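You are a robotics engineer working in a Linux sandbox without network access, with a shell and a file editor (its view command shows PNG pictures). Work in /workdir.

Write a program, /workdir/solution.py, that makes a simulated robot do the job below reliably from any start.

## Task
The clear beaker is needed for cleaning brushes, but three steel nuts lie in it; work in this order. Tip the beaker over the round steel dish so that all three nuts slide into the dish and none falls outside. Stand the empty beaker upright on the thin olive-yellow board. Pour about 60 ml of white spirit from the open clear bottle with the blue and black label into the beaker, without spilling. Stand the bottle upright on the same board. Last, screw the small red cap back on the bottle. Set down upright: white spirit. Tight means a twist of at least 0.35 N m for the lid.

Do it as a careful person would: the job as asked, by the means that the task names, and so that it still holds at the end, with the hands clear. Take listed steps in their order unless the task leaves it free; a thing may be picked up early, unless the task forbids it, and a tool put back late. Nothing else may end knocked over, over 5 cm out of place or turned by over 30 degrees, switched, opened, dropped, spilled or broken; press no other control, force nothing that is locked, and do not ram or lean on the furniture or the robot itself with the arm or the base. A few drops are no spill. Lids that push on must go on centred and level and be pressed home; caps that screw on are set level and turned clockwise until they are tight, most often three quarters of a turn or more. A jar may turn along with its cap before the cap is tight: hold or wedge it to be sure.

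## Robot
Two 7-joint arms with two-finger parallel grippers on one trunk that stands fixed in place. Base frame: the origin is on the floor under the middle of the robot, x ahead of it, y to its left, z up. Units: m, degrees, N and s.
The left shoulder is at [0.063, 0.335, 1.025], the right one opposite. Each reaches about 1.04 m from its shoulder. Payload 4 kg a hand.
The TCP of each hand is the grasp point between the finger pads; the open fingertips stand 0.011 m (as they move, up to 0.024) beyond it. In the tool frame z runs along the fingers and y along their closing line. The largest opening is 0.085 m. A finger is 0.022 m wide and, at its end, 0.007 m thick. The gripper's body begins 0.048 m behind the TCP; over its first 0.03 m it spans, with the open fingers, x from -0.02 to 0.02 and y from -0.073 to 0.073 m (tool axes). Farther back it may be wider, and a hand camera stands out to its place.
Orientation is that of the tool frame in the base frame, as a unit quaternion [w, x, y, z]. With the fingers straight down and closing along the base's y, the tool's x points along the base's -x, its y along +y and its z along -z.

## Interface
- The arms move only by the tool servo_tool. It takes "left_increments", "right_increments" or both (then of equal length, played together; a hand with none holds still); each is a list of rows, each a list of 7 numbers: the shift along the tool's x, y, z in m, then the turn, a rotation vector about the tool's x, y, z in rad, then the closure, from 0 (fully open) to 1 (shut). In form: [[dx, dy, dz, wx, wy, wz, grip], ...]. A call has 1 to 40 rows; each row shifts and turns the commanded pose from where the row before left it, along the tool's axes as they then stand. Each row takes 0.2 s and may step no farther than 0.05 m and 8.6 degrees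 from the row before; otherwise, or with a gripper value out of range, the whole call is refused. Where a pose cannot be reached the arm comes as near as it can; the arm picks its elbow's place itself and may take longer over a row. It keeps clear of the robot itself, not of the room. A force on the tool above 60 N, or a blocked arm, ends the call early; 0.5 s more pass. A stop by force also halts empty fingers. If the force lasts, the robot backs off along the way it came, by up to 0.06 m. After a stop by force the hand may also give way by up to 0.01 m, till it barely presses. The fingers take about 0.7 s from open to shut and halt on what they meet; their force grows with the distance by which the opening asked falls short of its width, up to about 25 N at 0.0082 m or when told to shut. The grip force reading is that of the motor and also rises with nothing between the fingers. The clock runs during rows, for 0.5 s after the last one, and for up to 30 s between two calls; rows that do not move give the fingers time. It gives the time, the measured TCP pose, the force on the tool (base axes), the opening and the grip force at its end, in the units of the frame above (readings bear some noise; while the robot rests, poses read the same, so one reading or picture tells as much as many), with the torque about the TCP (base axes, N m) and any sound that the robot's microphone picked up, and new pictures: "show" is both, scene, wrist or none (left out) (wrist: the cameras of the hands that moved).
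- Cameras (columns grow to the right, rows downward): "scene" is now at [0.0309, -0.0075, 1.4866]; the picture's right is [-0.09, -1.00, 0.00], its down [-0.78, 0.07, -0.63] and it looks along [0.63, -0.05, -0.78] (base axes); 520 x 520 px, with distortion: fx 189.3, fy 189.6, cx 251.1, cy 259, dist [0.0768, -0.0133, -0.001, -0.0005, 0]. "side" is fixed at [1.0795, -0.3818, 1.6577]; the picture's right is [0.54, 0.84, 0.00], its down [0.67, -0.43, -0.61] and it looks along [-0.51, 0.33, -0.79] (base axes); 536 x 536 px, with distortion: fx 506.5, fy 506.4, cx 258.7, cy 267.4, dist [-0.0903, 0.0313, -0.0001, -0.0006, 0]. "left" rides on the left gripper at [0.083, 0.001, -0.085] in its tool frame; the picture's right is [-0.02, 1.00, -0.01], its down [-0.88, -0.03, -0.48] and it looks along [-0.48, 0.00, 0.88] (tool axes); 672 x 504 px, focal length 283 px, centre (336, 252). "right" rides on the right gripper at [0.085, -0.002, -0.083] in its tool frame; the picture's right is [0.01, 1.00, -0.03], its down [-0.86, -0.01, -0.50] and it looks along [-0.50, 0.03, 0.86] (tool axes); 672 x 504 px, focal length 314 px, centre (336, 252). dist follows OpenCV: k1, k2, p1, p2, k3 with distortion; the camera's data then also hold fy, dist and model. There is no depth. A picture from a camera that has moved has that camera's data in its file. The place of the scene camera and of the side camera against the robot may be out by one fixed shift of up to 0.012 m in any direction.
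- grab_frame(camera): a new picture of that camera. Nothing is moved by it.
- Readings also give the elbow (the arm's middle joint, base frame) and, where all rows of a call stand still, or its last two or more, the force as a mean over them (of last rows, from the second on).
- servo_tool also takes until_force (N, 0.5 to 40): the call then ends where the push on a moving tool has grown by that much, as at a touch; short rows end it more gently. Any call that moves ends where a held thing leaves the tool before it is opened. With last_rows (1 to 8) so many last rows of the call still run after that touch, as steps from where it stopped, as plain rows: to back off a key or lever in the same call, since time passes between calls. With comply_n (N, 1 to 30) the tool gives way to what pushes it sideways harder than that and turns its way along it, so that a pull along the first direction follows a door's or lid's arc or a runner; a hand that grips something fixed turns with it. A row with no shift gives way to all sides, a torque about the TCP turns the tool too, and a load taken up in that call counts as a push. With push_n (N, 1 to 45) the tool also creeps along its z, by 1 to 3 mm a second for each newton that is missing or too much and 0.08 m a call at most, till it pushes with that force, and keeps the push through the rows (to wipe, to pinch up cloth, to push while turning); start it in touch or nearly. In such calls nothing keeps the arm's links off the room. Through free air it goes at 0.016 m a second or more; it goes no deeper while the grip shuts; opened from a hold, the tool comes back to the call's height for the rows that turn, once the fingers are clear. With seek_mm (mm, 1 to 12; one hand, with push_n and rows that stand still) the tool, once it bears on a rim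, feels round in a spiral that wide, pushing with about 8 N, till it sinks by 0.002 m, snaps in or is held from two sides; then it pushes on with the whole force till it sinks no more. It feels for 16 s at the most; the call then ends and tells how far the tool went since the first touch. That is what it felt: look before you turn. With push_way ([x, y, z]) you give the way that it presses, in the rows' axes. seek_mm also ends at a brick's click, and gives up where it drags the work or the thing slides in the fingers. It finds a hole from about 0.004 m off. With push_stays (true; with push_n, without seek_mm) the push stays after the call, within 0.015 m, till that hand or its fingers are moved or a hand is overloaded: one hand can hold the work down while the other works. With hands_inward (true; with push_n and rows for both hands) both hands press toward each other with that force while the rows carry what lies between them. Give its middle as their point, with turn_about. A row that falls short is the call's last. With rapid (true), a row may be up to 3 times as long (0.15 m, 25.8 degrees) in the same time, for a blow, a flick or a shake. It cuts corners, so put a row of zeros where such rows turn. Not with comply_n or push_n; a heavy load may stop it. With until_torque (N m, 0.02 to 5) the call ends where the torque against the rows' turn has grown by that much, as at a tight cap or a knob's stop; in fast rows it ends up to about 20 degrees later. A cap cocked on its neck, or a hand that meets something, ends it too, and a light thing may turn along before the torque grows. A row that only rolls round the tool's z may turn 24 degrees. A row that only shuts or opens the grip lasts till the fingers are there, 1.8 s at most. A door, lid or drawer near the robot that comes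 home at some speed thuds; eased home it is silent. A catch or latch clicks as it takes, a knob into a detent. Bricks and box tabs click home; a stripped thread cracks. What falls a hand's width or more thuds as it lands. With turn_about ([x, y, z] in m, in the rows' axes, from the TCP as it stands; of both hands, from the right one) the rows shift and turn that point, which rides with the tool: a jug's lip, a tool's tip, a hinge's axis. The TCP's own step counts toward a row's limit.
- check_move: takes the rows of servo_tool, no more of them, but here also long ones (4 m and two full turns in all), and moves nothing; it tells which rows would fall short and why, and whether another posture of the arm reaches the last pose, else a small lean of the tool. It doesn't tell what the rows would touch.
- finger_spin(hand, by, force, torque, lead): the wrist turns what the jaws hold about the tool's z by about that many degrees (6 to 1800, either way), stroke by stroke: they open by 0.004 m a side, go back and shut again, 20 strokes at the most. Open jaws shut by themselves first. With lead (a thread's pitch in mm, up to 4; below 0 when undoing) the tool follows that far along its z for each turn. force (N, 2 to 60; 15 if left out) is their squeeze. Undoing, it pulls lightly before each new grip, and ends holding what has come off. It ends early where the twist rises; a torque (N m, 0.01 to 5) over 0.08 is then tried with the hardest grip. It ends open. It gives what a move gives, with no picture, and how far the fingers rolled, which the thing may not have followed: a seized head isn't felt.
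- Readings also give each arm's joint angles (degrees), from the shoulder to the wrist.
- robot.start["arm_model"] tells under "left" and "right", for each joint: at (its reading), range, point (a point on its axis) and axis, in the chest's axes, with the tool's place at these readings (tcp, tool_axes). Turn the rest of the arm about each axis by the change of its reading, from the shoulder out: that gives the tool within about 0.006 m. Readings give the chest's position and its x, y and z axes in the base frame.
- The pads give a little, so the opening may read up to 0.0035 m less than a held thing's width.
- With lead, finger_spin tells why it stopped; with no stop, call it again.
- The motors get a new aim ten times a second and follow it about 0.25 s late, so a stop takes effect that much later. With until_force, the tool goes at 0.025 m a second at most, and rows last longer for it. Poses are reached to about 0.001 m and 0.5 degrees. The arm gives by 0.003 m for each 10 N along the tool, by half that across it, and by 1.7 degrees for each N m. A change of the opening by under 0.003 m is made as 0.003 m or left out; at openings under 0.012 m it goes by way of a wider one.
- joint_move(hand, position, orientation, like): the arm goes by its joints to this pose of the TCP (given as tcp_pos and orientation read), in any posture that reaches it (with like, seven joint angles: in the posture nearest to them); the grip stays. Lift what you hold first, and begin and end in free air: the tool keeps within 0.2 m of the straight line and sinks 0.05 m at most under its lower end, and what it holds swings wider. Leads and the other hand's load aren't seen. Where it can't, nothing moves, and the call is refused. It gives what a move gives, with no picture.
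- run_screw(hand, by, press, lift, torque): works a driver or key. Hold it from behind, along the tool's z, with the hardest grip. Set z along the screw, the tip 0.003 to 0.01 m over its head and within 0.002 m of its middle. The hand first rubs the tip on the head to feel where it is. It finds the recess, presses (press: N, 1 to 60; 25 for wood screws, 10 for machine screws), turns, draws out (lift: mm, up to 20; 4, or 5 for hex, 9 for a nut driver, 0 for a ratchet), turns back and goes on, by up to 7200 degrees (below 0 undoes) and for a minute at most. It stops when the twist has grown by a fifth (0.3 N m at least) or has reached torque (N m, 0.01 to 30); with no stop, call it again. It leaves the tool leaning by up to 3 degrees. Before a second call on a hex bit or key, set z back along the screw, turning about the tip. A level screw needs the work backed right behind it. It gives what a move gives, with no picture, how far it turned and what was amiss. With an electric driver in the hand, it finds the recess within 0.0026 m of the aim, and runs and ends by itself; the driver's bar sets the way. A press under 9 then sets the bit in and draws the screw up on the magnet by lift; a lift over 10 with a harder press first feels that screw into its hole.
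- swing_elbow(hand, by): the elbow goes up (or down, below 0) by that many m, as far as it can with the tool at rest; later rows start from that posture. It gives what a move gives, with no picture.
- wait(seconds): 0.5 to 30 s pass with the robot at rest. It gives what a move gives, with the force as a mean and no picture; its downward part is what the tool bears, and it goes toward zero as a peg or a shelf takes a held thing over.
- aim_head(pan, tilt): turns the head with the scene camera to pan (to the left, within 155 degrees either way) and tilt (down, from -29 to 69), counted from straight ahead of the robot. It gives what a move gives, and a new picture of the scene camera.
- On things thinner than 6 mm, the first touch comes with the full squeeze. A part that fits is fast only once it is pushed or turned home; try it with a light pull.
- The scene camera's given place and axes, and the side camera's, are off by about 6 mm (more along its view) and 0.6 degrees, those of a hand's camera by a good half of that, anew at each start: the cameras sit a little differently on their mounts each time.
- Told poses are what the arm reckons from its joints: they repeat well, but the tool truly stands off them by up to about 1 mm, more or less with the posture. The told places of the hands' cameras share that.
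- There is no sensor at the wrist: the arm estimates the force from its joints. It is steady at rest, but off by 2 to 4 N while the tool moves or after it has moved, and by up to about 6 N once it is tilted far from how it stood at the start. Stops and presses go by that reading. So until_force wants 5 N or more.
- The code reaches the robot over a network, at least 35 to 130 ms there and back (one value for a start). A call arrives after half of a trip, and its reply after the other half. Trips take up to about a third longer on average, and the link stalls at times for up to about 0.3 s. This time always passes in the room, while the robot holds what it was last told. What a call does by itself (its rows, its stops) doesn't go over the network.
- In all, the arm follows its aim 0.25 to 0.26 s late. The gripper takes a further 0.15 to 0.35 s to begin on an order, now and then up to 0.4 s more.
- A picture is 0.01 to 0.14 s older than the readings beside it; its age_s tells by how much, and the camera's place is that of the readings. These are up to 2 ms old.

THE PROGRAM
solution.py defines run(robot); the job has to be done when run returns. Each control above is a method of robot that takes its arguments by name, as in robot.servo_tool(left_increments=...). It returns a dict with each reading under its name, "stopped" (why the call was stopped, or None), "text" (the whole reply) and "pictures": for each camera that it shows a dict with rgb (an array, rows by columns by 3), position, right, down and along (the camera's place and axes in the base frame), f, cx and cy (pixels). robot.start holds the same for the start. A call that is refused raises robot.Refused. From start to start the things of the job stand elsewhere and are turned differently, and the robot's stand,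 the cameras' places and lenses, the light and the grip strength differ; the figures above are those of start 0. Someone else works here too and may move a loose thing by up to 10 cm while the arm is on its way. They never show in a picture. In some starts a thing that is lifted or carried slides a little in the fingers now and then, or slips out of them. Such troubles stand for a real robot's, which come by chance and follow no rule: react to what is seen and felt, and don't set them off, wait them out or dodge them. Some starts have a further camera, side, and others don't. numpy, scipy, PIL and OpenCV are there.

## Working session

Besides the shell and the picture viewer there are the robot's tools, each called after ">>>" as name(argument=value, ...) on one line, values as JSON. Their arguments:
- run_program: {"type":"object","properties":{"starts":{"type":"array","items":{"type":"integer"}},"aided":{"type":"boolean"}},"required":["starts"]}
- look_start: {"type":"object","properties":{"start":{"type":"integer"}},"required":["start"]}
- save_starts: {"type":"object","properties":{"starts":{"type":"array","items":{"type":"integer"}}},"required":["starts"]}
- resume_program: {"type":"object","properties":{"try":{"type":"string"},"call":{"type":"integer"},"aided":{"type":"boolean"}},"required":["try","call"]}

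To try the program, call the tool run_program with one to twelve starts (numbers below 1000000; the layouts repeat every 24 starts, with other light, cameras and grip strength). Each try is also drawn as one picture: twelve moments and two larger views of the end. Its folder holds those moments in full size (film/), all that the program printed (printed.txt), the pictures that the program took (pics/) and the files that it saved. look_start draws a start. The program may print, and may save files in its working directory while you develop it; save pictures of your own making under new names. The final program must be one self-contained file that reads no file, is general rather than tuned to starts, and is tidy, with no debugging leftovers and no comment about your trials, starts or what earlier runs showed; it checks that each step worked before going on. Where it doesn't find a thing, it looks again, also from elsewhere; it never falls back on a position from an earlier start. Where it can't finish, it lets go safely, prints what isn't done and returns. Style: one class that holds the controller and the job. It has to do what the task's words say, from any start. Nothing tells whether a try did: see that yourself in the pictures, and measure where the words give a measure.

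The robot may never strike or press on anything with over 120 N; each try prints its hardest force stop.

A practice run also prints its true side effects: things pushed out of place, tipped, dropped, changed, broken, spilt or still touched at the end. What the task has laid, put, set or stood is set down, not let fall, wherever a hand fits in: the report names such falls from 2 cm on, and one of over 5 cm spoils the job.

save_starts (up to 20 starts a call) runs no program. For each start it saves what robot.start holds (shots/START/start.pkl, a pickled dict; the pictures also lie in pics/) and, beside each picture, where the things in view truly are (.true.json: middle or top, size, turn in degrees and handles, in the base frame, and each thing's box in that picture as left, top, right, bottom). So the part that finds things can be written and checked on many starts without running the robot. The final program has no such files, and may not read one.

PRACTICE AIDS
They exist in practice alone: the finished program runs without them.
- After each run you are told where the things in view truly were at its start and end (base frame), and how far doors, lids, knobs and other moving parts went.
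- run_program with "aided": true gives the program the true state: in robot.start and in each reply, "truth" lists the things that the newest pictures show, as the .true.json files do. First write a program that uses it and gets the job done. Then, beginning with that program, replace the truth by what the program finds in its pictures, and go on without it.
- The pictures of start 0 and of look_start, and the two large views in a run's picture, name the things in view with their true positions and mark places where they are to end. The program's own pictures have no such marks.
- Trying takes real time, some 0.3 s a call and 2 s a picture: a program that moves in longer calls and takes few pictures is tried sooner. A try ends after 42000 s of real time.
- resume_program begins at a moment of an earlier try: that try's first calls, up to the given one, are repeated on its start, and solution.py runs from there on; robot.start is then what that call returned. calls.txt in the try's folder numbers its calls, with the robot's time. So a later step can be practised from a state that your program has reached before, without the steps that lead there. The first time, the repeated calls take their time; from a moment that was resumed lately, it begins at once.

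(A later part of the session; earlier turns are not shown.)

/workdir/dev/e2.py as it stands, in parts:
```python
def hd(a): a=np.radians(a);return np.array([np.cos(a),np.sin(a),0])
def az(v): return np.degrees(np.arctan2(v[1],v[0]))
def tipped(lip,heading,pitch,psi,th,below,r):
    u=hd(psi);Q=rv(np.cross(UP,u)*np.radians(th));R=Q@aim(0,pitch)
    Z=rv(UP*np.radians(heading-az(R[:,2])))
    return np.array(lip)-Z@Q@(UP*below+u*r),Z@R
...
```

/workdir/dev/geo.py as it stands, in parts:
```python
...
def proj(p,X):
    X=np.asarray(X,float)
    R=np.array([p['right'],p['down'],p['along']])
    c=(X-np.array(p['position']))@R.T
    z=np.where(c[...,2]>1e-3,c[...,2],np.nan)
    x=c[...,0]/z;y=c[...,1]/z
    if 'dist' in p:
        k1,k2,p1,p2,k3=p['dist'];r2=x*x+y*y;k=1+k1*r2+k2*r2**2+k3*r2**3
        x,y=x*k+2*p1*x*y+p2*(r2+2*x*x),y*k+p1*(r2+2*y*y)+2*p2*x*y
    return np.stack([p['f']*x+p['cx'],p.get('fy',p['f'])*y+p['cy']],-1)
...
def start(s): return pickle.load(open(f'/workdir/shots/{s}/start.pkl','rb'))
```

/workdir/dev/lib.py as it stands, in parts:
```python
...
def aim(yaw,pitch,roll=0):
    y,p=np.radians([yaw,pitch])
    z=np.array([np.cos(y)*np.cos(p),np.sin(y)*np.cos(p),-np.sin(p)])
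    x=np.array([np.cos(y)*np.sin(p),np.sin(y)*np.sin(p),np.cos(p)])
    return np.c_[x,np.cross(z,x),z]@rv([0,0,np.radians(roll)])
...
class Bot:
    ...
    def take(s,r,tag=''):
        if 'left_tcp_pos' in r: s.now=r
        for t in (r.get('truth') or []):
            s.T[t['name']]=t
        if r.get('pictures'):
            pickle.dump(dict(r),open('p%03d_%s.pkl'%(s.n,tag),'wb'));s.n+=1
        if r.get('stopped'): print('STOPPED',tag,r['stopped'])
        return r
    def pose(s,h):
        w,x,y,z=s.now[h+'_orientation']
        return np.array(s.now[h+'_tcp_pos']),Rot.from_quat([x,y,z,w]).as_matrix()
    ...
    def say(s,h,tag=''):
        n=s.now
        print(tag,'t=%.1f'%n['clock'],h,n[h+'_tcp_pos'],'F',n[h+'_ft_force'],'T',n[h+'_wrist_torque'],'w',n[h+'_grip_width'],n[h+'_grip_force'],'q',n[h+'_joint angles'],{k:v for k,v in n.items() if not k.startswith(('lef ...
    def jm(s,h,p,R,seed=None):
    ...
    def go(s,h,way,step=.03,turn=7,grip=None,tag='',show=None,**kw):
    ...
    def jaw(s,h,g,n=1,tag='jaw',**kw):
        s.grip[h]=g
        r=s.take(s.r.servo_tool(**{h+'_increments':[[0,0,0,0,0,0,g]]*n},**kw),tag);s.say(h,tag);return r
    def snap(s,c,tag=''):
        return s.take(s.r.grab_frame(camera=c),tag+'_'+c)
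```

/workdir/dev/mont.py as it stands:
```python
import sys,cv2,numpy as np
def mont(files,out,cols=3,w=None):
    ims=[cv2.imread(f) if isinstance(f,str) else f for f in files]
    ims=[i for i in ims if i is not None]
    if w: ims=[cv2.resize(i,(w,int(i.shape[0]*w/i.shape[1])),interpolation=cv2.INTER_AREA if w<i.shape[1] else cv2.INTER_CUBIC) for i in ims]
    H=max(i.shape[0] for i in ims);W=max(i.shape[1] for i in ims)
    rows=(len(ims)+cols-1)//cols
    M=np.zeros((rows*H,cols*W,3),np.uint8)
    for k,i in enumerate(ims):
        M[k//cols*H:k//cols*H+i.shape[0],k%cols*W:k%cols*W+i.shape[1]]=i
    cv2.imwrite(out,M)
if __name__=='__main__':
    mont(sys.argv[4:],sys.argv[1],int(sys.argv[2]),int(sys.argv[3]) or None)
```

```bash
cd /workdir; cut -c1-330 runs/004_start2/printed.txt | sed 's/{"left joints.*\]}//' | head -24; ls runs/004_start2/pics/*.png | xargs -n1 basename | tr '\n' ' '; python3 dev/mont.py /tmp/a.png 4 500 $(ls runs/004_start2/pics/*.png | grep -v 000_)
```

```text
jm left [ 12.  -9.   1. 118.   2.  31.  -2.] 1.0732000230003802e-06
jm right [ 12.  -9.   1. 118.   2.  31.  -2.] 1.081890435379209e-06
pre err [-0.0005 -0.0004 -0.    ] 0.11 t=19.9 left [0.5815, 0.1154, 0.813] F [5.3, -0.6, -1.5] T [-0.04, 0.12, -0.25] w 0.0851 0.0 q [28.4, 68.2, 8.1, 135.6, -0.6, -98.3, -8.1] 
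at err [ 0.0003  0.0002 -0.0005] 0.11 t=21.9 left [0.6653, 0.0812, 0.8025] F [4.0, -1.6, -1.2] T [-0.06, 0.15, -0.05] w 0.0851 0.0 q [28.1, 66.1, 8.1, 119.5, 0.0, -80.2, -7.8] 
jaw t=23.8 left [0.665, 0.0813, 0.8029] F [3.8, -2.0, -2.2] T [-0.09, 0.0, 0.01] w 0.0711 41.3 q [28.1, 66.0, 8.1, 119.6, 0.0, -80.2, -7.8] 
lift err [-0.0008 -0.0001  0.0001] 0.26 t=25.3 left [0.6642, 0.0809, 0.8731] F [6.0, 0.7, -2.9] T [-0.2, 0.09, -0.3] w 0.0703 38.4 q [28.8, 54.8, 9.3, 123.5, 1.4, -72.8, -8.0] 
tip90 err [ 0.0003 -0.0001 -0.0013] 0.50 t=30.9 left [0.6409, 0.2452, 0.8517] F [2.8, -1.8, -4.7] T [0.13, -0.06, 0.29] w 0.0703 38.2 q [-5.0, 40.1, -22.1, 122.4, -29.9, -32.7, -74.3] 
tip100 err [ 0.0007 -0.0002 -0.0003] 0.52 t=32.8 left [0.6442, 0.2535, 0.845] F [2.7, -0.4, -1.8] T [-0.14, 0.22, 0.06] w 0.0703 38.4 q [-9.3, 44.8, -27.6, 124.7, -26.9, -43.4, -85.5] 
[[0.648, 0.207, 0.838], [0.676, 0.22, 0.835], [0.662, 0.212, 0.83]] {'name': 'lab beaker', 'centre': [0.646, 0.251, 0.846], 'size': [0.075, 0.071, 0.095], 'yaw': -148.0, 'tilt': 99, 'foot_top_z': [0.789, 0.903]}
tip110 err [-0.0004  0.0005  0.0009] 0.39 t=34.9 left [0.6426, 0.2629, 0.8422] F [2.8, -2.2, -3.6] T [0.28, -0.01, 0.28] w 0.0703 38.4 q [-14.7, 50.5, -32.5, 128.5, -19.4, -55.7, -97.0] 
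[[0.604, 0.298, 0.771], [0.591, 0.322, 0.771], [0.613, 0.327, 0.771]] {'name': 'lab beaker', 'centre': [0.644, 0.261, 0.844], 'size': [0.075, 0.071, 0.095], 'yaw': -136.0, 'tilt': 110, 'foot_top_z': [0.78, 0.907]}
tip120 err [ 0.     -0.0002 -0.0007] 0.08 t=36.7 left [0.6398, 0.2707, 0.8411] F [2.8, -0.5, -3.4] T [-0.05, -0.12, 0.14] w 0.0703 38.6 q [-17.3, 57.1, -34.7, 131.7, -13.7, -69.5, -105.8] 
[[0.604, 0.298, 0.771], [0.591, 0.322, 0.771], [0.613, 0.327, 0.771]] {'name': 'lab beaker', 'centre': [0.641, 0.269, 0.843], 'size': [0.075, 0.071, 0.095], 'yaw': -125.0, 'tilt': 120, 'foot_top_z': [0.776, 0.91]}
tip130 err [-0.0003 -0.0001  0.0007] 0.27 t=38.5 left [0.6344, 0.2789, 0.8424] F [3.3, -0.1, -3.2] T [0.0, -0.03, -0.03] w 0.0703 38.5 q [-19.6, 64.4, -35.1, 134.3, -5.8, -83.1, -112.4] 
[[0.604, 0.298, 0.771], [0.613, 0.327, 0.771]] {'name': 'lab beaker', 'centre': [0.636, 0.278, 0.844], 'size': [0.075, 0.071, 0.095], 'yaw': -117.0, 'tilt': 130, 'foot_top_z': [0.775, 0.913]}
back err [ 0.0001 -0.0009 -0.0003] 0.53 t=44.0 left [0.601, 0.264, 0.8677] F [5.1, 0.5, -2.3] T [-0.12, 0.04, -0.11] w 0.07 36.4 q [22.2, 59.7, 13.5, 142.4, -8.8, -93.9, -15.2] 
over err [-0.0009  0.0007 -0.    ] 0.20 t=47.6 left [0.6653, -0.0849, 0.815] F [4.8, 0.0, -2.3] T [-0.16, 0.07, -0.33] w 0.07 35.7 q [38.2, 64.8, 5.9, 105.5, 0.5, -65.4, -5.7] 
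STOPPED down stopped in row 8 (left hand): the force on the tool changed by as much as was asked; the commanded pose now lies on the row's line, as far along as the tool got
down err [-0.0003 -0.0005  0.0057] 0.32 t=49.9 left [0.6659, -0.0861, 0.8067] F [4.5, -1.4, -2.1] T [0.03, -0.02, -0.1] w 0.07 36.2 q [38.2, 65.8, 5.9, 104.8, 0.5, -65.4, -5.4] {'stopped': "stopped in row 8 (left hand): the force on the tool changed by as much as was asked; the commanded pose now lies on the row's line, as far a
jaw t=51.2 left [0.6659, -0.0861, 0.8068] F [4.6, -1.2, -2.3] T [-0.02, -0.01, -0.12] w 0.0848 0.0 q [38.2, 65.8, 5.9, 104.8, 0.5, -65.4, -5.4] 
away err [-0.0001  0.0005  0.0008] 0.25 t=53.1 left [0.5919, -0.0343, 0.8126] F [5.8, -0.9, -1.9] T [0.06, 0.02, -0.41] w 0.0848 0.0 q [37.8, 64.7, 5.2, 121.8, 0.5, -81.5, -4.9] 
blook err [-0.0373  0.0534  0.0517] 17.26 t=55.6 right [0.5344, -0.3289, 1.0247] F [0.5, 0.0, 2.1] T [-0.12, 0.06, 0.0] w 0.0851 0.0 q [-27.3, 9.6, -30.1, 144.9, -6.7, -37.4, 10.0] {'right hand out of reach, approached as far as the arm can': 'row 5 (row 5: joint 4 at its end (1 is at the shoulder); short by 0.025 m and 5.0 degr
bpre err [-0.0859  0.0534  0.1571] 16.05 t=58.8 right [0.5455, -0.3344, 1.0101] F [2.2, 0.1, 3.2] T [-0.09, 0.18, -0.03] w 0.0851 0.2 q [-56.6, 44.1, -85.1, 145.0, -40.5, -64.8, 58.7] {'right hand out of reach, approached as far as the arm can': 'row 1 (row 1: joint 4 at its end (1 is at the shoulder); short by 0.01 m and 1.0 de
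bat err [ 0.001  -0.0006  0.0007] 0.43 t=62.9 right [0.732, -0.3976, 0.8537] F [4.1, 1.2, 1.9] T [-0.12, -0.04, -0.29] w 0.0851 0.1 q [-43.5, 83.7, -55.0, 116.8, 8.3, -76.4, 57.5] {"right joints allow a turn about the tool's z of": [290.0, -290.0]}
000_left.png 000_right.png 000_scene.png 000_side.png 005_left.png 006_right.png 012_left.png 012_scene.png 013_left.png 014_left.png 015_left.png 017_left.png 018_left.png 018_scene.png 023_left.png 024_right.png 026_right.png 027_right.png 029_right.png 030_right.png 031_left.png 032_right.png 032_scene.png 033_left.png 
```

View /tmp/a.png

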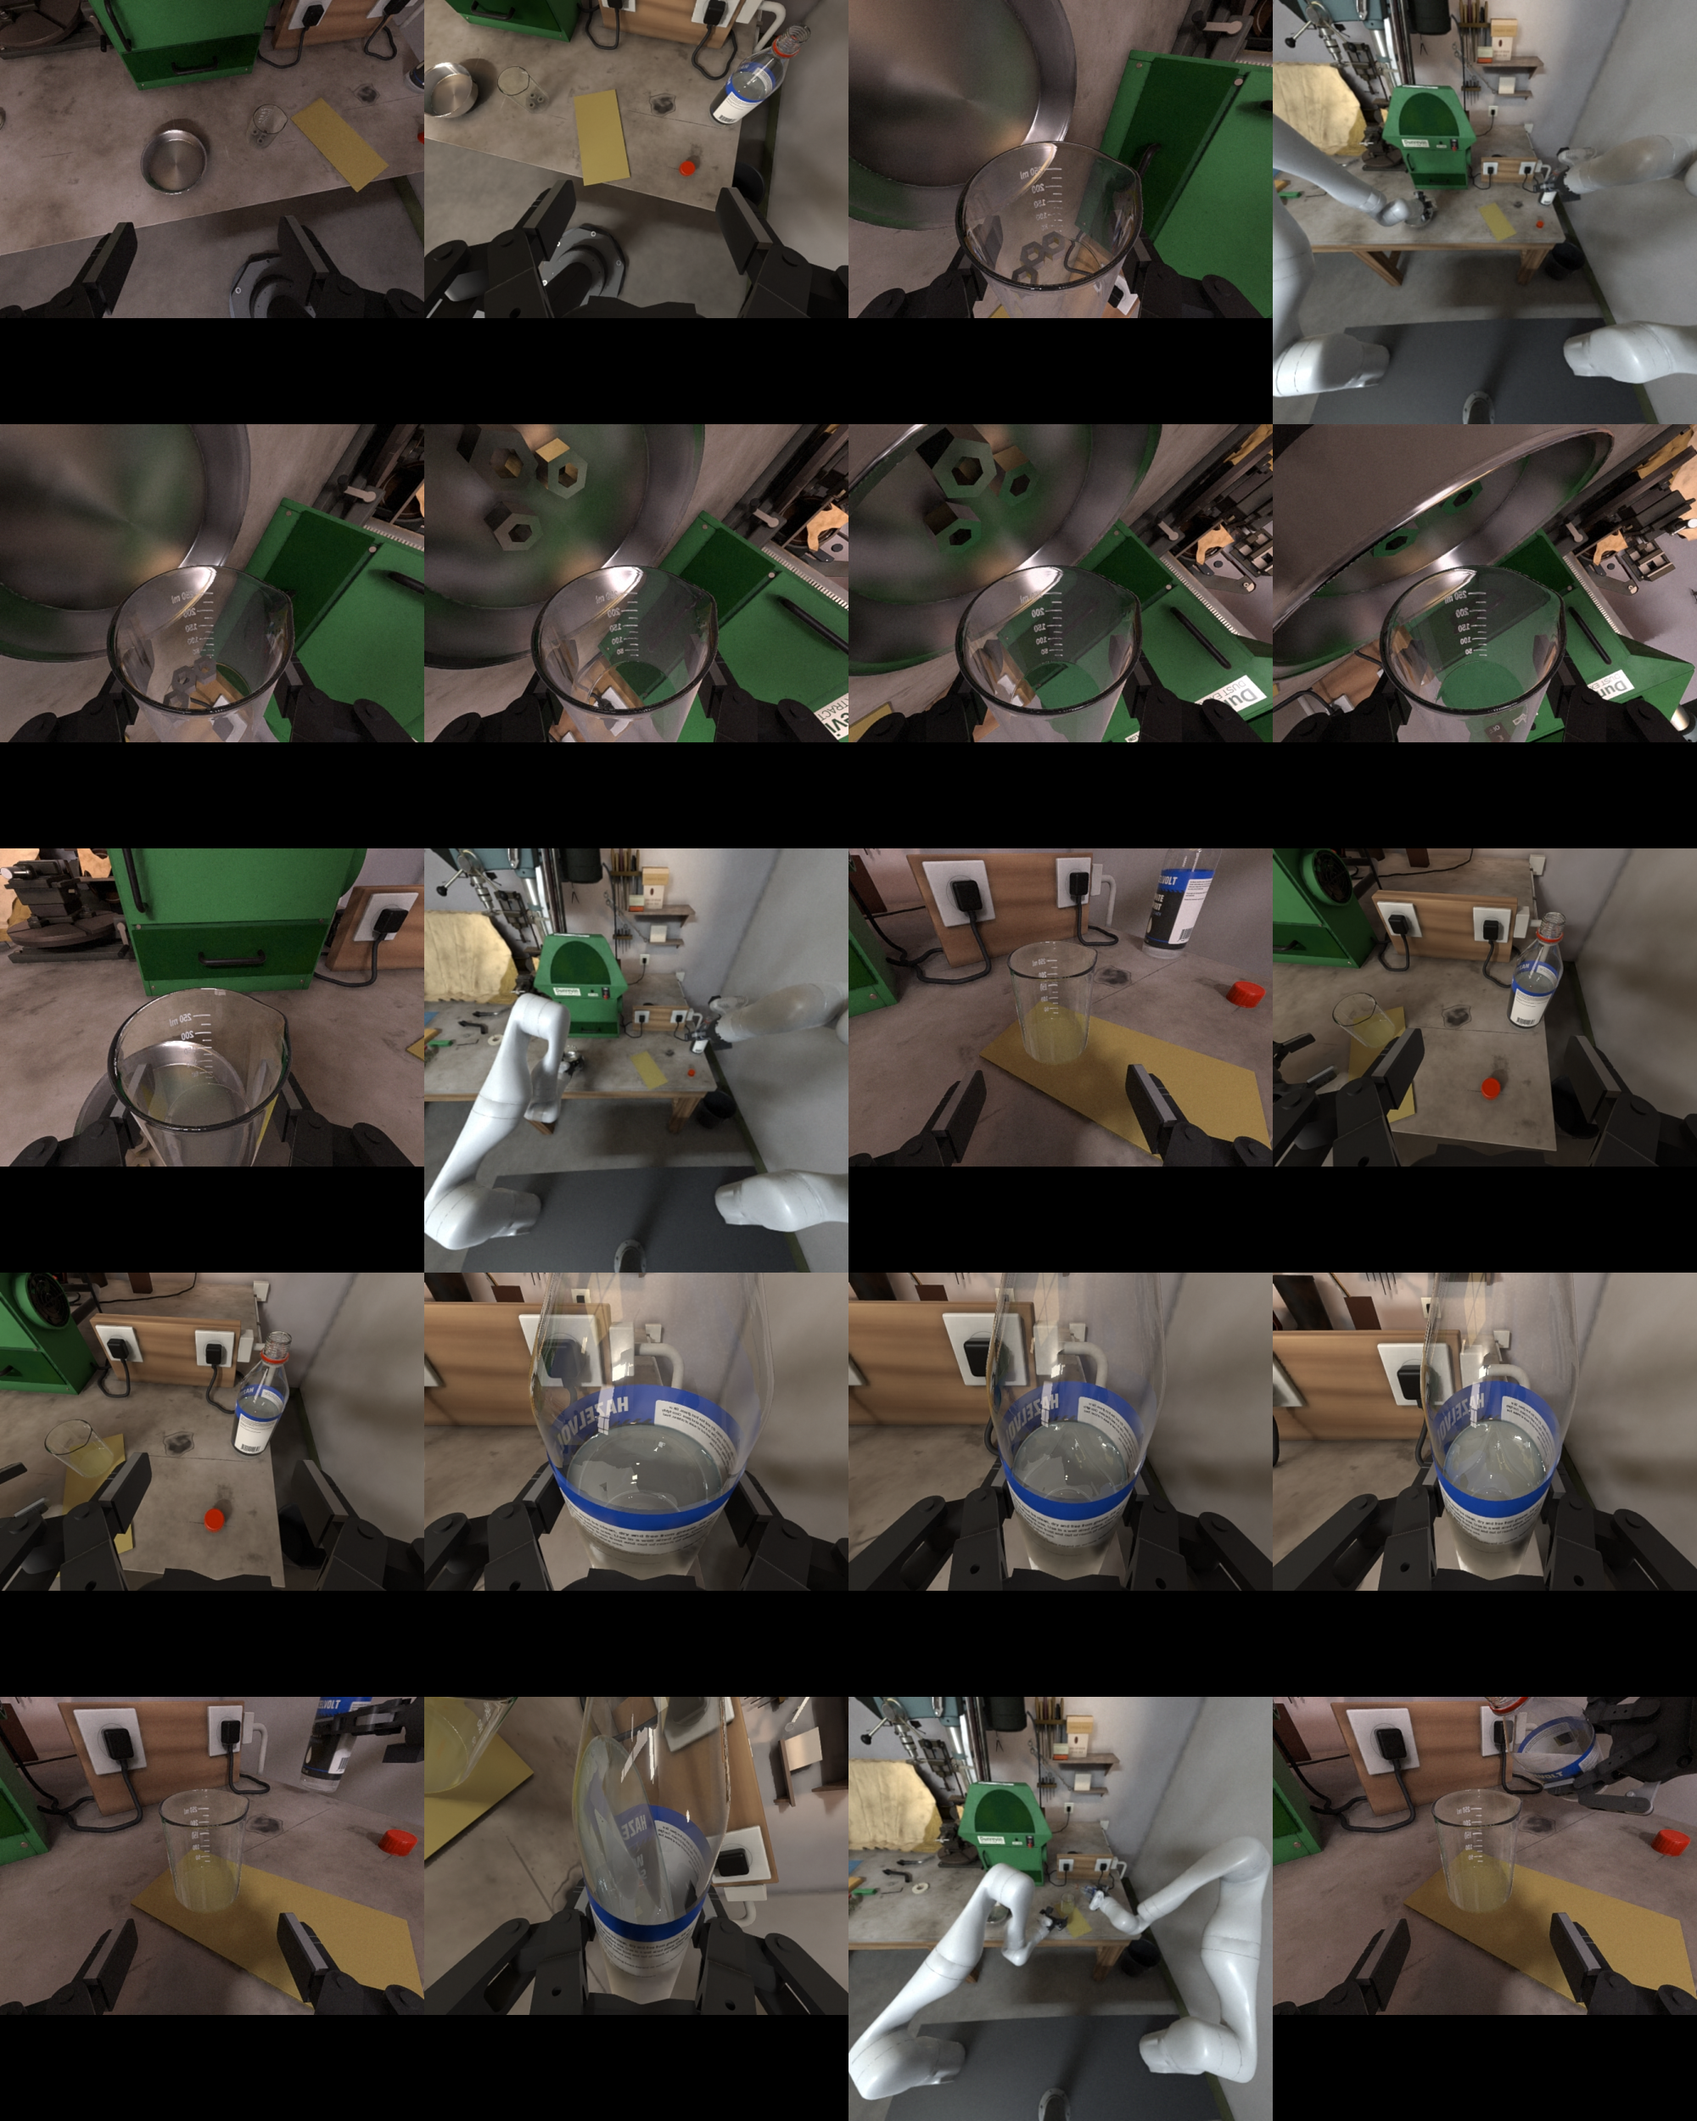

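```bash
cd /workdir; tail -6 runs/004_start2/calls.txt; cat > dev/e3.py <<'E'
def run(robot):
    b=Bot(robot);T=b.T
    print('arm_model' in robot.start)
    for w in [.080,.0768,.0736,.0704,.0672,.064,.0608,.0576,.054,.05]:
        r=b.take(robot.servo_tool(right_increments=[[0,0,0,0,0,0,1-w/.085]]*5))
        print(w,r['right_grip_width'],r['right_grip_force'],r.get('heard'),r['right_ft_force'])
E
cat dev/lib.py dev/e3.py > solution.py
```

```text
21 62.9 s servo_tool
22 64.8 s servo_tool
23 66.7 s servo_tool
24 66.8 s grab_frame
25 72.7 s servo_tool
26 72.8 s grab_frame
```

>>> resume_program(try="004_start2", call=23)

```text
start 2: the program ran to its end; ended at 83 s after 10 calls; force stops 0; side effects: white spirit broken; white spirit is still touched; picture: runs/005_start2/film.png
truly, at the start (base frame, m): lab beaker middle [0.665, 0.081, 0.8], turned 76.0 degrees; steel parts dish middle [0.633, 0.302, 0.774], turned 74.0 degrees; painted hardboard offcut middle [0.611, -0.109, 0.755], turned -67.0 degrees; white spirit bottle middle [0.731, -0.397, 0.874], turned 146.0 degrees
truly, at the end (base frame, m): lab beaker middle [0.667, -0.087, 0.804], turned 69.0 degrees; steel parts dish middle [0.633, 0.302, 0.774], turned 74.0 degrees; painted hardboard offcut middle [0.611, -0.109, 0.755], turned -67.0 degrees; white spirit bottle middle [0.733, -0.397, 0.874], turned 147.0 degrees; extractor plug middle [0.905, -0.311, 0.868], turned -91.0 degrees; lid middle [0.573, -0.333, 0.764], turned -144.0 degrees; extractor cord middle [0.947, -0.242, 0.765]; drill plug middle [0.91, -0.092, 0.868], turned -91.0 degrees; extractor switch middle [0.84, 0.1, 1.042], turned to -0.0 degrees (shut 0.0, open 50.0); dust drawer middle [0.897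, 0.21, 0.825], slid to 0.0 (shut 0.0, open 0.09); filter door middle [0.858, 0.218, 0.954], turned to 0.0 degrees (shut 0.0, open 110.0); filter cartridge middle [0.917, 0.209, 0.935], turned -91.0 degrees; filter cartridge middle [1.078, -0.147, 0.798], turned -132.0 degrees
truly, parts that move: extractor switch turns from 0 (shut) to 50 (open) degrees: -0 at the start, -0 to -0 on the way, -0 at the end; filter door turns from 0 (shut) to 110 (open) degrees: 0 at the start, 0 to 0 on the way, 0 at the end; dust drawer slides from 0 (shut) to 90 (open) mm: 0 at the start, 0 to 0 on the way, 0 at the end; extractor fan turns from 0 (shut) to 360 (open) degrees: 0 at the start, 0 to 0 on the way, 0 at the end
True
0.08 0.0801 0.0 None [2.4, 1.7, 3.4]
0.0768 0.0767 0.0 None [2.4, 1.6, 3.4]
0.0736 0.0739 0.1 None [2.4, 1.6, 3.4]
0.0704 0.0708 0.1 None [2.5, 1.6, 3.4]
0.0672 0.068 0.0 None [2.5, 1.7, 3.4]
0.064 0.0641 0.1 None [2.5, 1.7, 3.5]
0.0608 0.0613 0.6 None [1.8, 2.6, 3.7]
0.0576 0.0585 1.1 None [1.7, 2.6, 4.7]
0.054 0.0549 5.8 None [1.8, 2.3, 4.0]
0.05 0.0524 14.5 None [4.2, 2.2, 5.7]
```

>>> resume_program(try="004_start2", call=21)

```text
start 2: the program ran to its end; ended at 81 s after 10 calls; force stops 0; side effects: white spirit broken; white spirit is still touched; picture: runs/006_start2/film.png
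truly, at the start (base frame, m): lab beaker middle [0.665, 0.081, 0.8], turned 76.0 degrees; steel parts dish middle [0.633, 0.302, 0.774], turned 74.0 degrees; painted hardboard offcut middle [0.611, -0.109, 0.755], turned -67.0 degrees; white spirit bottle middle [0.731, -0.397, 0.874], turned 146.0 degrees
truly, at the end (base frame, m): lab beaker middle [0.667, -0.087, 0.804], turned 69.0 degrees; steel parts dish middle [0.633, 0.302, 0.774], turned 74.0 degrees; painted hardboard offcut middle [0.611, -0.109, 0.755], turned -67.0 degrees; white spirit bottle middle [0.734, -0.398, 0.875], turned 145.0 degrees; extractor plug middle [0.905, -0.311, 0.868], turned -91.0 degrees; lid middle [0.573, -0.333, 0.764], turned -144.0 degrees; extractor cord middle [0.947, -0.242, 0.765]; drill plug middle [0.91, -0.092, 0.868], turned -91.0 degrees; extractor switch middle [0.84, 0.1, 1.042], turned to -0.0 degrees (shut 0.0, open 50.0); dust drawer middle [0.897, 0.21, 0.825], slid to 0.0 (shut 0.0, open 0.09); filter door middle [0.858, 0.218, 0.954], turned to 0.0 degrees (shut 0.0, open 110.0); filter cartridge middle [0.917, 0.209, 0.935], turned -91.0 degrees; filter cartridge middle [1.078, -0.147, 0.798], turned -132.0 degrees
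truly, parts that move: extractor switch turns from 0 (shut) to 50 (open) degrees: -0 at the start, -0 to -0 on the way, -0 at the end; filter door turns from 0 (shut) to 110 (open) degrees: 0 at the start, 0 to 0 on the way, 0 at the end; dust drawer slides from 0 (shut) to 90 (open) mm: 0 at the start, 0 to 0 on the way, 0 at the end; extractor fan turns from 0 (shut) to 360 (open) degrees: 0 at the start, 0 to 0 on the way, 0 at the end
True
0.08 0.0801 0.0 None [4.0, 1.2, 2.2]
0.0768 0.0773 0.1 None [3.9, 1.2, 2.2]
0.0736 0.0728 3.2 None [3.1, 2.8, 4.4]
0.0704 0.0711 4.7 None [3.0, 1.6, 4.4]
0.0672 0.0692 8.2 None [2.8, 1.5, 6.9]
0.064 0.0672 15.6 None [2.7, 1.1, 6.2]
0.0608 0.0644 20.2 None [2.7, 1.5, 7.1]
0.0576 0.0619 23.0 None [1.4, 1.5, 7.7]
0.054 0.0588 24.9 crack [2.7, 1.5, 7.5]
0.05 0.0552 23.9 None [2.6, 1.4, 7.4]
```

```bash
cd /workdir; sed -n 1,6p dev/e2.py >> dev/lib.py; cat > dev/e4.py <<'E'
def run(robot):
    b=Bot(robot);T=b.T;SR=np.array([.06,-.335,0]);SL=np.array([.06,.335,0])
    pb=np.array([.667,-.087,.757])
    b.jaw('right',1-.065/.085,5)
    p,R=b.pose('right')
    b.go('right',[(p+[0,0,.03],R)],step=.01,tag='blift',show='wrist');print(T['white spirit bottle'])
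    yaw=az(pb-SL);f=hd(yaw)
    b.go('left',[(pb-.10*f+[0,0,.075],aim(yaw,5))],tag='view',show='wrist')
    h=az(pb-.14*hd(100)-SR)
    P=lambda th,z,s:tipped(pb+[0,0,z]-s*hd(h+90),h,10,70,th,.143,.012)
    way=[P(*a) for a in [(0,.275,.12),(30,.25,.05),(50,.195,.02),(60,.165,.012),(70,.135,.01)]]
    b.go('right',way,step=.02,turn=4,tag='p70',show='wrist');b.snap('left','p70')
    print(T['white spirit bottle'],T['lab beaker'])
    for th in range(72,92,2):
        b.go('right',[P(th,max(.115,.135-(th-70)*.002),.01)],turn=.5,tag='p%d'%th);b.snap('left','p%d'%th)
    print(T['white spirit bottle'],T['lab beaker'])
E
sed -i "s/not k.startswith(('left_','right_',/not k.startswith(('left_','right_','left joints','right joints','stopped',/" dev/lib.py
cat dev/lib.py dev/e4.py > solution.py
```

```text
(no output)
```

>>> resume_program(try="004_start2", call=21, aided=true)

```text
start 2: the program ran to its end; ended at 90 s after 25 calls; force stops 0; side effects: white spirit tipped; white spirit is still touched; picture: runs/007_start2/film.png
truly, at the start (base frame, m): lab beaker middle [0.665, 0.081, 0.8], turned 76.0 degrees; steel parts dish middle [0.633, 0.302, 0.774], turned 74.0 degrees; painted hardboard offcut middle [0.611, -0.109, 0.755], turned -67.0 degrees; white spirit bottle middle [0.731, -0.397, 0.874], turned 146.0 degrees
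truly, at the end (base frame, m): lab beaker middle [0.667, -0.087, 0.804], turned 69.0 degrees; steel parts dish middle [0.633, 0.302, 0.774], turned 74.0 degrees; steel nut middle [0.604, 0.298, 0.771], turned 97.0 degrees; steel nut middle [0.591, 0.322, 0.771], turned -65.0 degrees; steel nut middle [0.613, 0.327, 0.771], turned 24.0 degrees; painted hardboard offcut middle [0.611, -0.109, 0.755], turned -67.0 degrees; white spirit bottle middle [0.712, -0.212, 0.885], turned -160.0 degrees; extractor plug middle [0.905, -0.311, 0.868], turned -91.0 degrees; lid middle [0.573, -0.333, 0.764], turned -144.0 degrees; drill plug middle [0.91, -0.092, 0.868], turned -91.0 degrees; extractor cord middle [0.947, -0.242, 0.765]; extractor switch middle [0.84, 0.1, 1.042], turned to -0.0 degrees (shut 0.0, open 50.0); filter cartridge middle [1.078, -0.147, 0.798], turned -132.0 degrees; filter door middle [0.858, 0.218, 0.954], turned to 0.0 degrees (shut 0.0, open 110.0); dust drawer middle [0.897, 0.21, 0.825], slid to 0.0 (shut 0.0, open 0.09); filter cartridge middle [0.917, 0.209, 0.935], turned -91.0 degrees
truly, parts that move: extractor switch turns from 0 (shut) to 50 (open) degrees: -0 at the start, -0 to -0 on the way, -0 at the end; dust drawer slides from 0 (shut) to 90 (open) mm: 0 at the start, 0 to 0 on the way, 0 at the end; filter door turns from 0 (shut) to 110 (open) degrees: 0 at the start, 0 to 0 on the way, 0 at the end
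0.068 14.2 q [-17.1, 59.6, -34.8, 122.0, -5.0, -63.8, 104.5] {}
{'name': 'white spirit bottle', 'centre': [0.696, -0.213, 0.861], 'size': [0.076, 0.076, 0.243], 'yaw': -171.0, 'tilt': 70, 'foot_top_z': [0.779, 0.944]} {'name': 'lab beaker', 'centre': [0.667, -0.087, 0.804], 'size': [0.075, 0.071, 0.095], 'yaw': 69.0, 'tilt': 0, 'foot_top_z': [0.757, 0.852]}
p72 err [0.001  0.0009 0.0004] 0.34 t=75.5 right [0.7027, -0.2317, 0.8556] F [1.9, 0.9, -2.1] T [-0.11, 0.04, -0.12] w 0.068 13.4 q [-16.4, 59.0, -33.9, 121.3, -5.0, -62.5, 105.6] {}
p74 err [-0.001  -0.0013 -0.    ] 0.37 t=77.1 right [0.7029, -0.2345, 0.8561] F [3.5, 0.5, -1.3] T [0.05, 0.26, -0.05] w 0.068 14.6 q [-16.1, 59.0, -32.6, 121.5, -3.7, -63.5, 106.8] {}
p76 err [-0.      0.0005 -0.0002] 0.59 t=78.7 right [0.706, -0.233, 0.8568] F [1.3, -0.8, -1.1] T [-0.03, 0.14, 0.03] w 0.068 14.1 q [-15.5, 58.1, -31.8, 120.8, -3.9, -61.6, 108.1] {}
p78 err [ 0.0002  0.0007 -0.0003] 0.39 t=80.5 right [0.7083, -0.233, 0.8577] F [2.3, 0.9, -1.5] T [-0.1, 0.05, -0.13] w 0.068 13.8 q [-14.4, 58.3, -30.7, 120.6, -3.7, -63.0, 109.1] {}
p80 err [-0.0004 -0.0006  0.0005] 0.32 t=82.1 right [0.7097, -0.2342, 0.8595] F [2.3, 0.4, 0.2] T [-0.12, 0.27, -0.04] w 0.068 14.3 q [-14.8, 58.0, -31.0, 120.4, -3.7, -62.2, 111.1] {}
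p82 err [0.0007 0.0011 0.0004] 0.20 t=83.7 right [0.7127, -0.2323, 0.8644] F [2.7, 1.8, 0.3] T [-0.15, 0.36, -0.28] w 0.068 13.6 q [-14.0, 57.2, -30.0, 120.1, -3.4, -61.7, 112.4] {}
p84 err [-0.0003 -0.0006 -0.0008] 0.18 t=85.2 right [0.7136, -0.2336, 0.8682] F [1.6, 0.4, 0.5] T [-0.17, 0.37, -0.06] w 0.068 14.2 q [-13.5, 56.5, -29.1, 120.1, -3.2, -61.8, 113.5] {}
p86 err [-0.0001  0.0006  0.0004] 0.51 t=86.8 right [0.7155, -0.2319, 0.8744] F [2.3, 0.0, -1.4] T [-0.15, 0.11, -0.05] w 0.068 14.3 q [-13.0, 55.5, -28.6, 119.9, -3.5, -61.0, 114.3] {}
p88 err [-0.0003 -0.0005 -0.0007] 0.25 t=88.7 right [0.717, -0.2322, 0.8783] F [1.8, 0.1, -0.7] T [-0.11, 0.17, -0.01] w 0.068 13.5 q [-12.3, 54.6, -27.6, 119.8, -3.2, -60.5, 115.9] {}
p90 err [-0.0004 -0.0003  0.0009] 0.21 t=90.0 right [0.7185, -0.2311, 0.8849] F [1.7, 0.6, 0.9] T [-0.12, 0.31, -0.05] w 0.068 13.6 q [-11.7, 53.9, -26.9, 119.8, -3.2, -60.5, 116.8] {}
{'name': 'white spirit bottle', 'centre': [0.712, -0.212, 0.885], 'size': [0.076, 0.076, 0.243], 'yaw': -160.0, 'tilt': 90, 'foot_top_z': [0.841, 0.929]} {'name': 'lab beaker', 'centre': [0.667, -0.087, 0.804], 'size': [0.075, 0.071, 0.095], 'yaw': 69.0, 'tilt': 0, 'foot_top_z': [0.757, 0.852]}
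```

```bash
cd /workdir; head -5 runs/007_start2/printed.txt | cut -c1-250; ls runs/007_start2/pics/*left.png | xargs -n1 basename | tr '\n' ' '; python3 - <<'E'
import sys,glob,cv2
sys.path.insert(0,'dev')
from mont import mont
fs=sorted(glob.glob('runs/007_start2/pics/*left.png'))[-12:]
mont([cv2.imread(f)[40:400,240:560] for f in fs],'/tmp/a.png',4,480)
E
```

```text
jaw t=65.1 right [0.7314, -0.3982, 0.8541] F [2.3, 3.2, 2.9] T [0.0, -0.02, -0.35] w 0.0675 13.8 q [-43.7, 83.7, -55.0, 116.9, 8.5, -76.3, 57.4] {}
blift err [ 0.0006  0.0003 -0.0001] 0.27 t=66.4 right [0.732, -0.3979, 0.884] F [1.3, 0.8, 1.3] T [-0.13, 0.48, -0.31] w 0.0675 13.1 q [-43.9, 79.5, -56.9, 118.4, 4.5, -75.3, 57.5] {}
{'name': 'white spirit bottle', 'centre': [0.733, -0.398, 0.904], 'size': [0.076, 0.076, 0.243], 'yaw': 145.0, 'tilt': 0, 'foot_top_z': [0.783, 1.026]}
view err [-0.0004  0.0006 -0.0001] 0.55 t=67.4 left [0.5845, -0.0293, 0.8319] F [5.5, -0.7, -1.6] T [-0.02, -0.03, -0.38] w 0.0848 0.2 q [37.8, 70.3, 4.4, 122.4, -1.4, -97.4, -4.7] {}
p70 err [-0.0004 -0.0007  0.0004] 0.17 t=73.9 right [0.6991, -0.2326, 0.8548] F [1.8, -0.1, -0.6] T [-0.06, 0.23, 0.06] w 0.068 14.2 q [-17.1, 59.6, -34.8, 122.0, -5.0, -63.8, 104.5] {}
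035_left.png 038_left.png 040_left.png 042_left.png 044_left.png 047_left.png 049_left.png 051_left.png 053_left.png 056_left.png 058_left.png 060_left.png 
```

View /tmp/a.png

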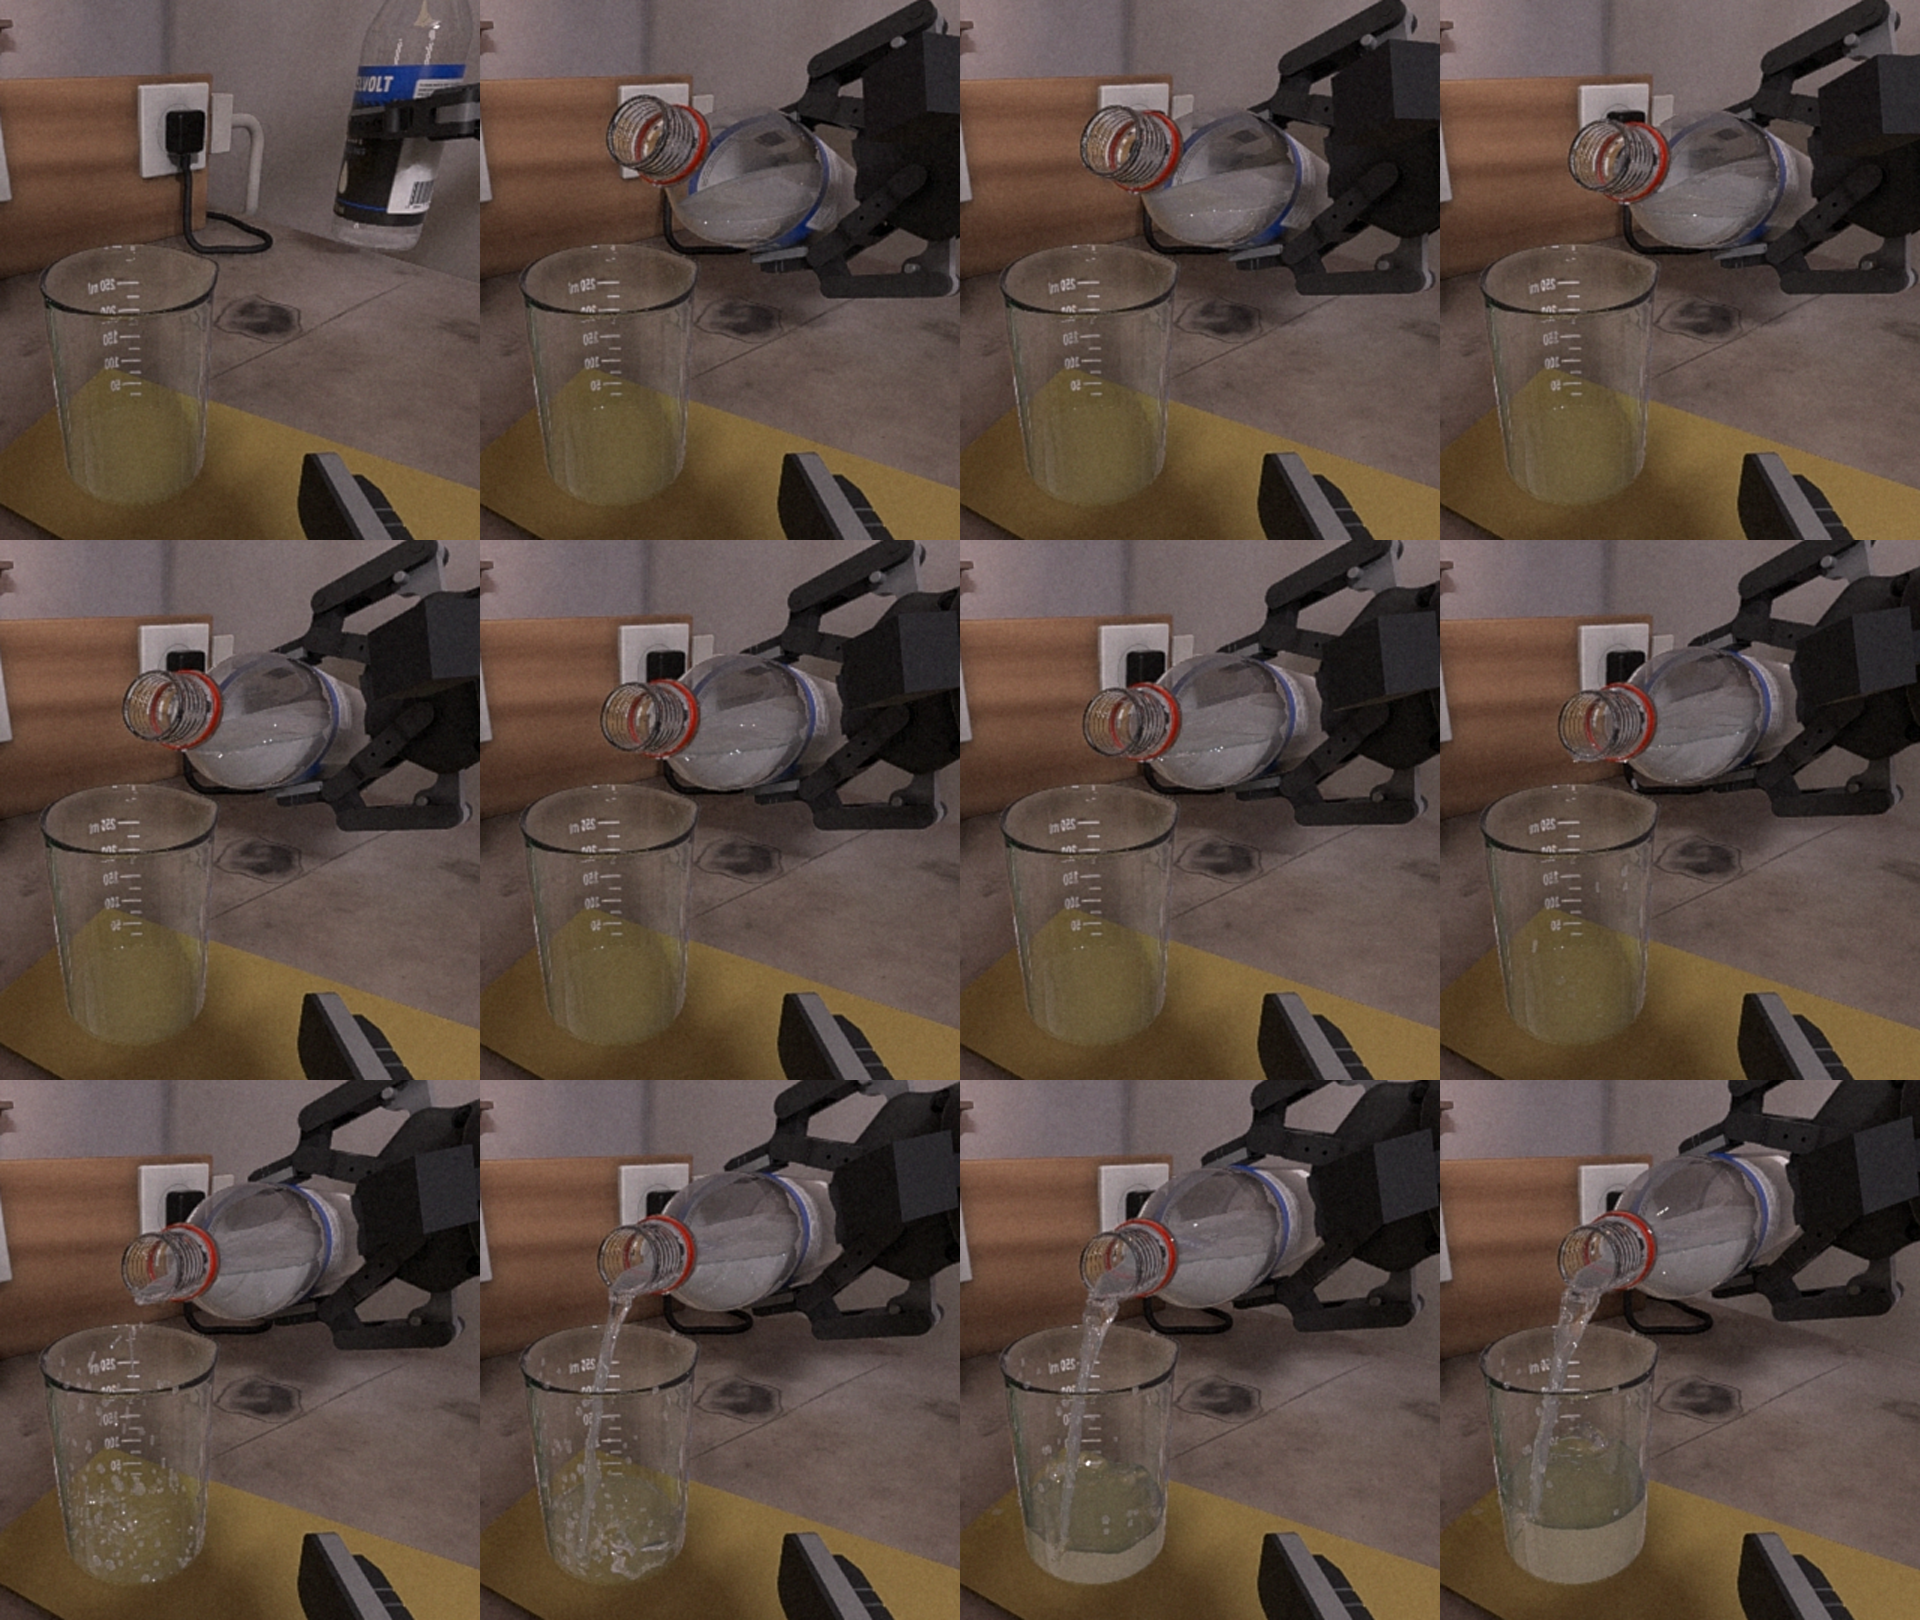

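```bash
cd /workdir; tail -16 runs/007_start2/calls.txt | tr '\n' ';'; cat > dev/m1.py <<'E'
from geo import *
from mont import mont
def L(f,c): return pickle.load(open('/workdir/runs/'+f,'rb'))['pictures'][c]
def circ(c,r,n=200): a=np.linspace(0,2*np.pi,n);return np.array(c)+r*np.c_[np.cos(a),np.sin(a),0*a]
def plane(p,c,w,h0,h1,res):
    d=np.array(c)-p['position'];d[2]=0;d/=np.linalg.norm(d);s=np.array([d[1],-d[0],0])
    xs=np.arange(-w,w,res);zs=np.arange(h1,h0,-res)
    X=np.array(c)+xs[None,:,None]*s+zs[:,None,None]*np.array([0,0,1.])
    uv=proj(p,X).astype(np.float32);return cv2.remap(p['rgb'],uv[...,0],uv[...,1],cv2.INTER_CUBIC)[...,::-1].copy()
def unroll(p,c,r,h0,h1,res,a0=-80,a1=80):
    d=p['position']-np.array(c);a=np.arctan2(d[1],d[0])+np.arange(np.radians(a0),np.radians(a1),res/r);zs=np.arange(h1,h0,-res)
    X=np.array(c)+r*np.c_[np.cos(a),np.sin(a),0*a][None]+zs[:,None,None]*np.array([0,0,1.])
    uv=proj(p,X).astype(np.float32);return cv2.remap(p['rgb'],uv[...,0],uv[...,1],cv2.INTER_CUBIC)[...,::-1].copy()
def ticks(im,h1,res,g=1.6):
    im=np.clip(im*g,0,255).astype(np.uint8)
    for z in np.arange(0,h1,.01):
        y=int((h1-z)/res);cv2.line(im,(0,y),(25,y),(0,255,0),1);cv2.putText(im,'%d'%round(z*1000),(27,y+4),0,.4,(0,255,0));cv2.line(im,(im.shape[1]//2-4,y),(im.shape[1]//2+4,y),(0,255,0),1)
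    return im
if __name__=='__main__':
    import glob
    p=pickle.load(open(sorted(glob.glob('/workdir/runs/007_start2/p*p90*'))[0],'rb'))['pictures']['left'];c=[.667,-.087,.757]
    A=[ticks(i,.11,.0002) for i in (plane(p,c,.05,-.01,.11,.0002),unroll(p,c,.0335,-.01,.11,.0002),unroll(p,c,.0335,-.01,.11,.0002,100,260))]
    q=L('003_start2/p005_pre.pkl','left');c=[.665,.081,.753]
    A+=[ticks(i,.11,.0002) for i in (unroll(q,c,.0335,-.01,.11,.0002),unroll(q,c,.0335,-.01,.11,.0002,100,260))]
    q=start(5)['pictures']['side']
    A+=[ticks(plane(q,[.799,-.333,.751],.1,-.02,.28,.0005),.28,.0005)]
    mont(A,'/tmp/a.png',3)
E
python3 dev/m1.py
```

```text
31 78.7 s servo_tool;32 78.8 s grab_frame;33 80.5 s servo_tool;34 80.5 s grab_frame;35 82.1 s servo_tool;36 82.2 s grab_frame;37 83.7 s servo_tool;38 83.7 s grab_frame;39 85.2 s servo_tool;40 85.3 s grab_frame;41 86.8 s servo_tool;42 86.9 s grab_frame;43 88.7 s servo_tool;44 88.7 s grab_frame;45 90.0 s servo_tool;46 90.1 s grab_frame;
```

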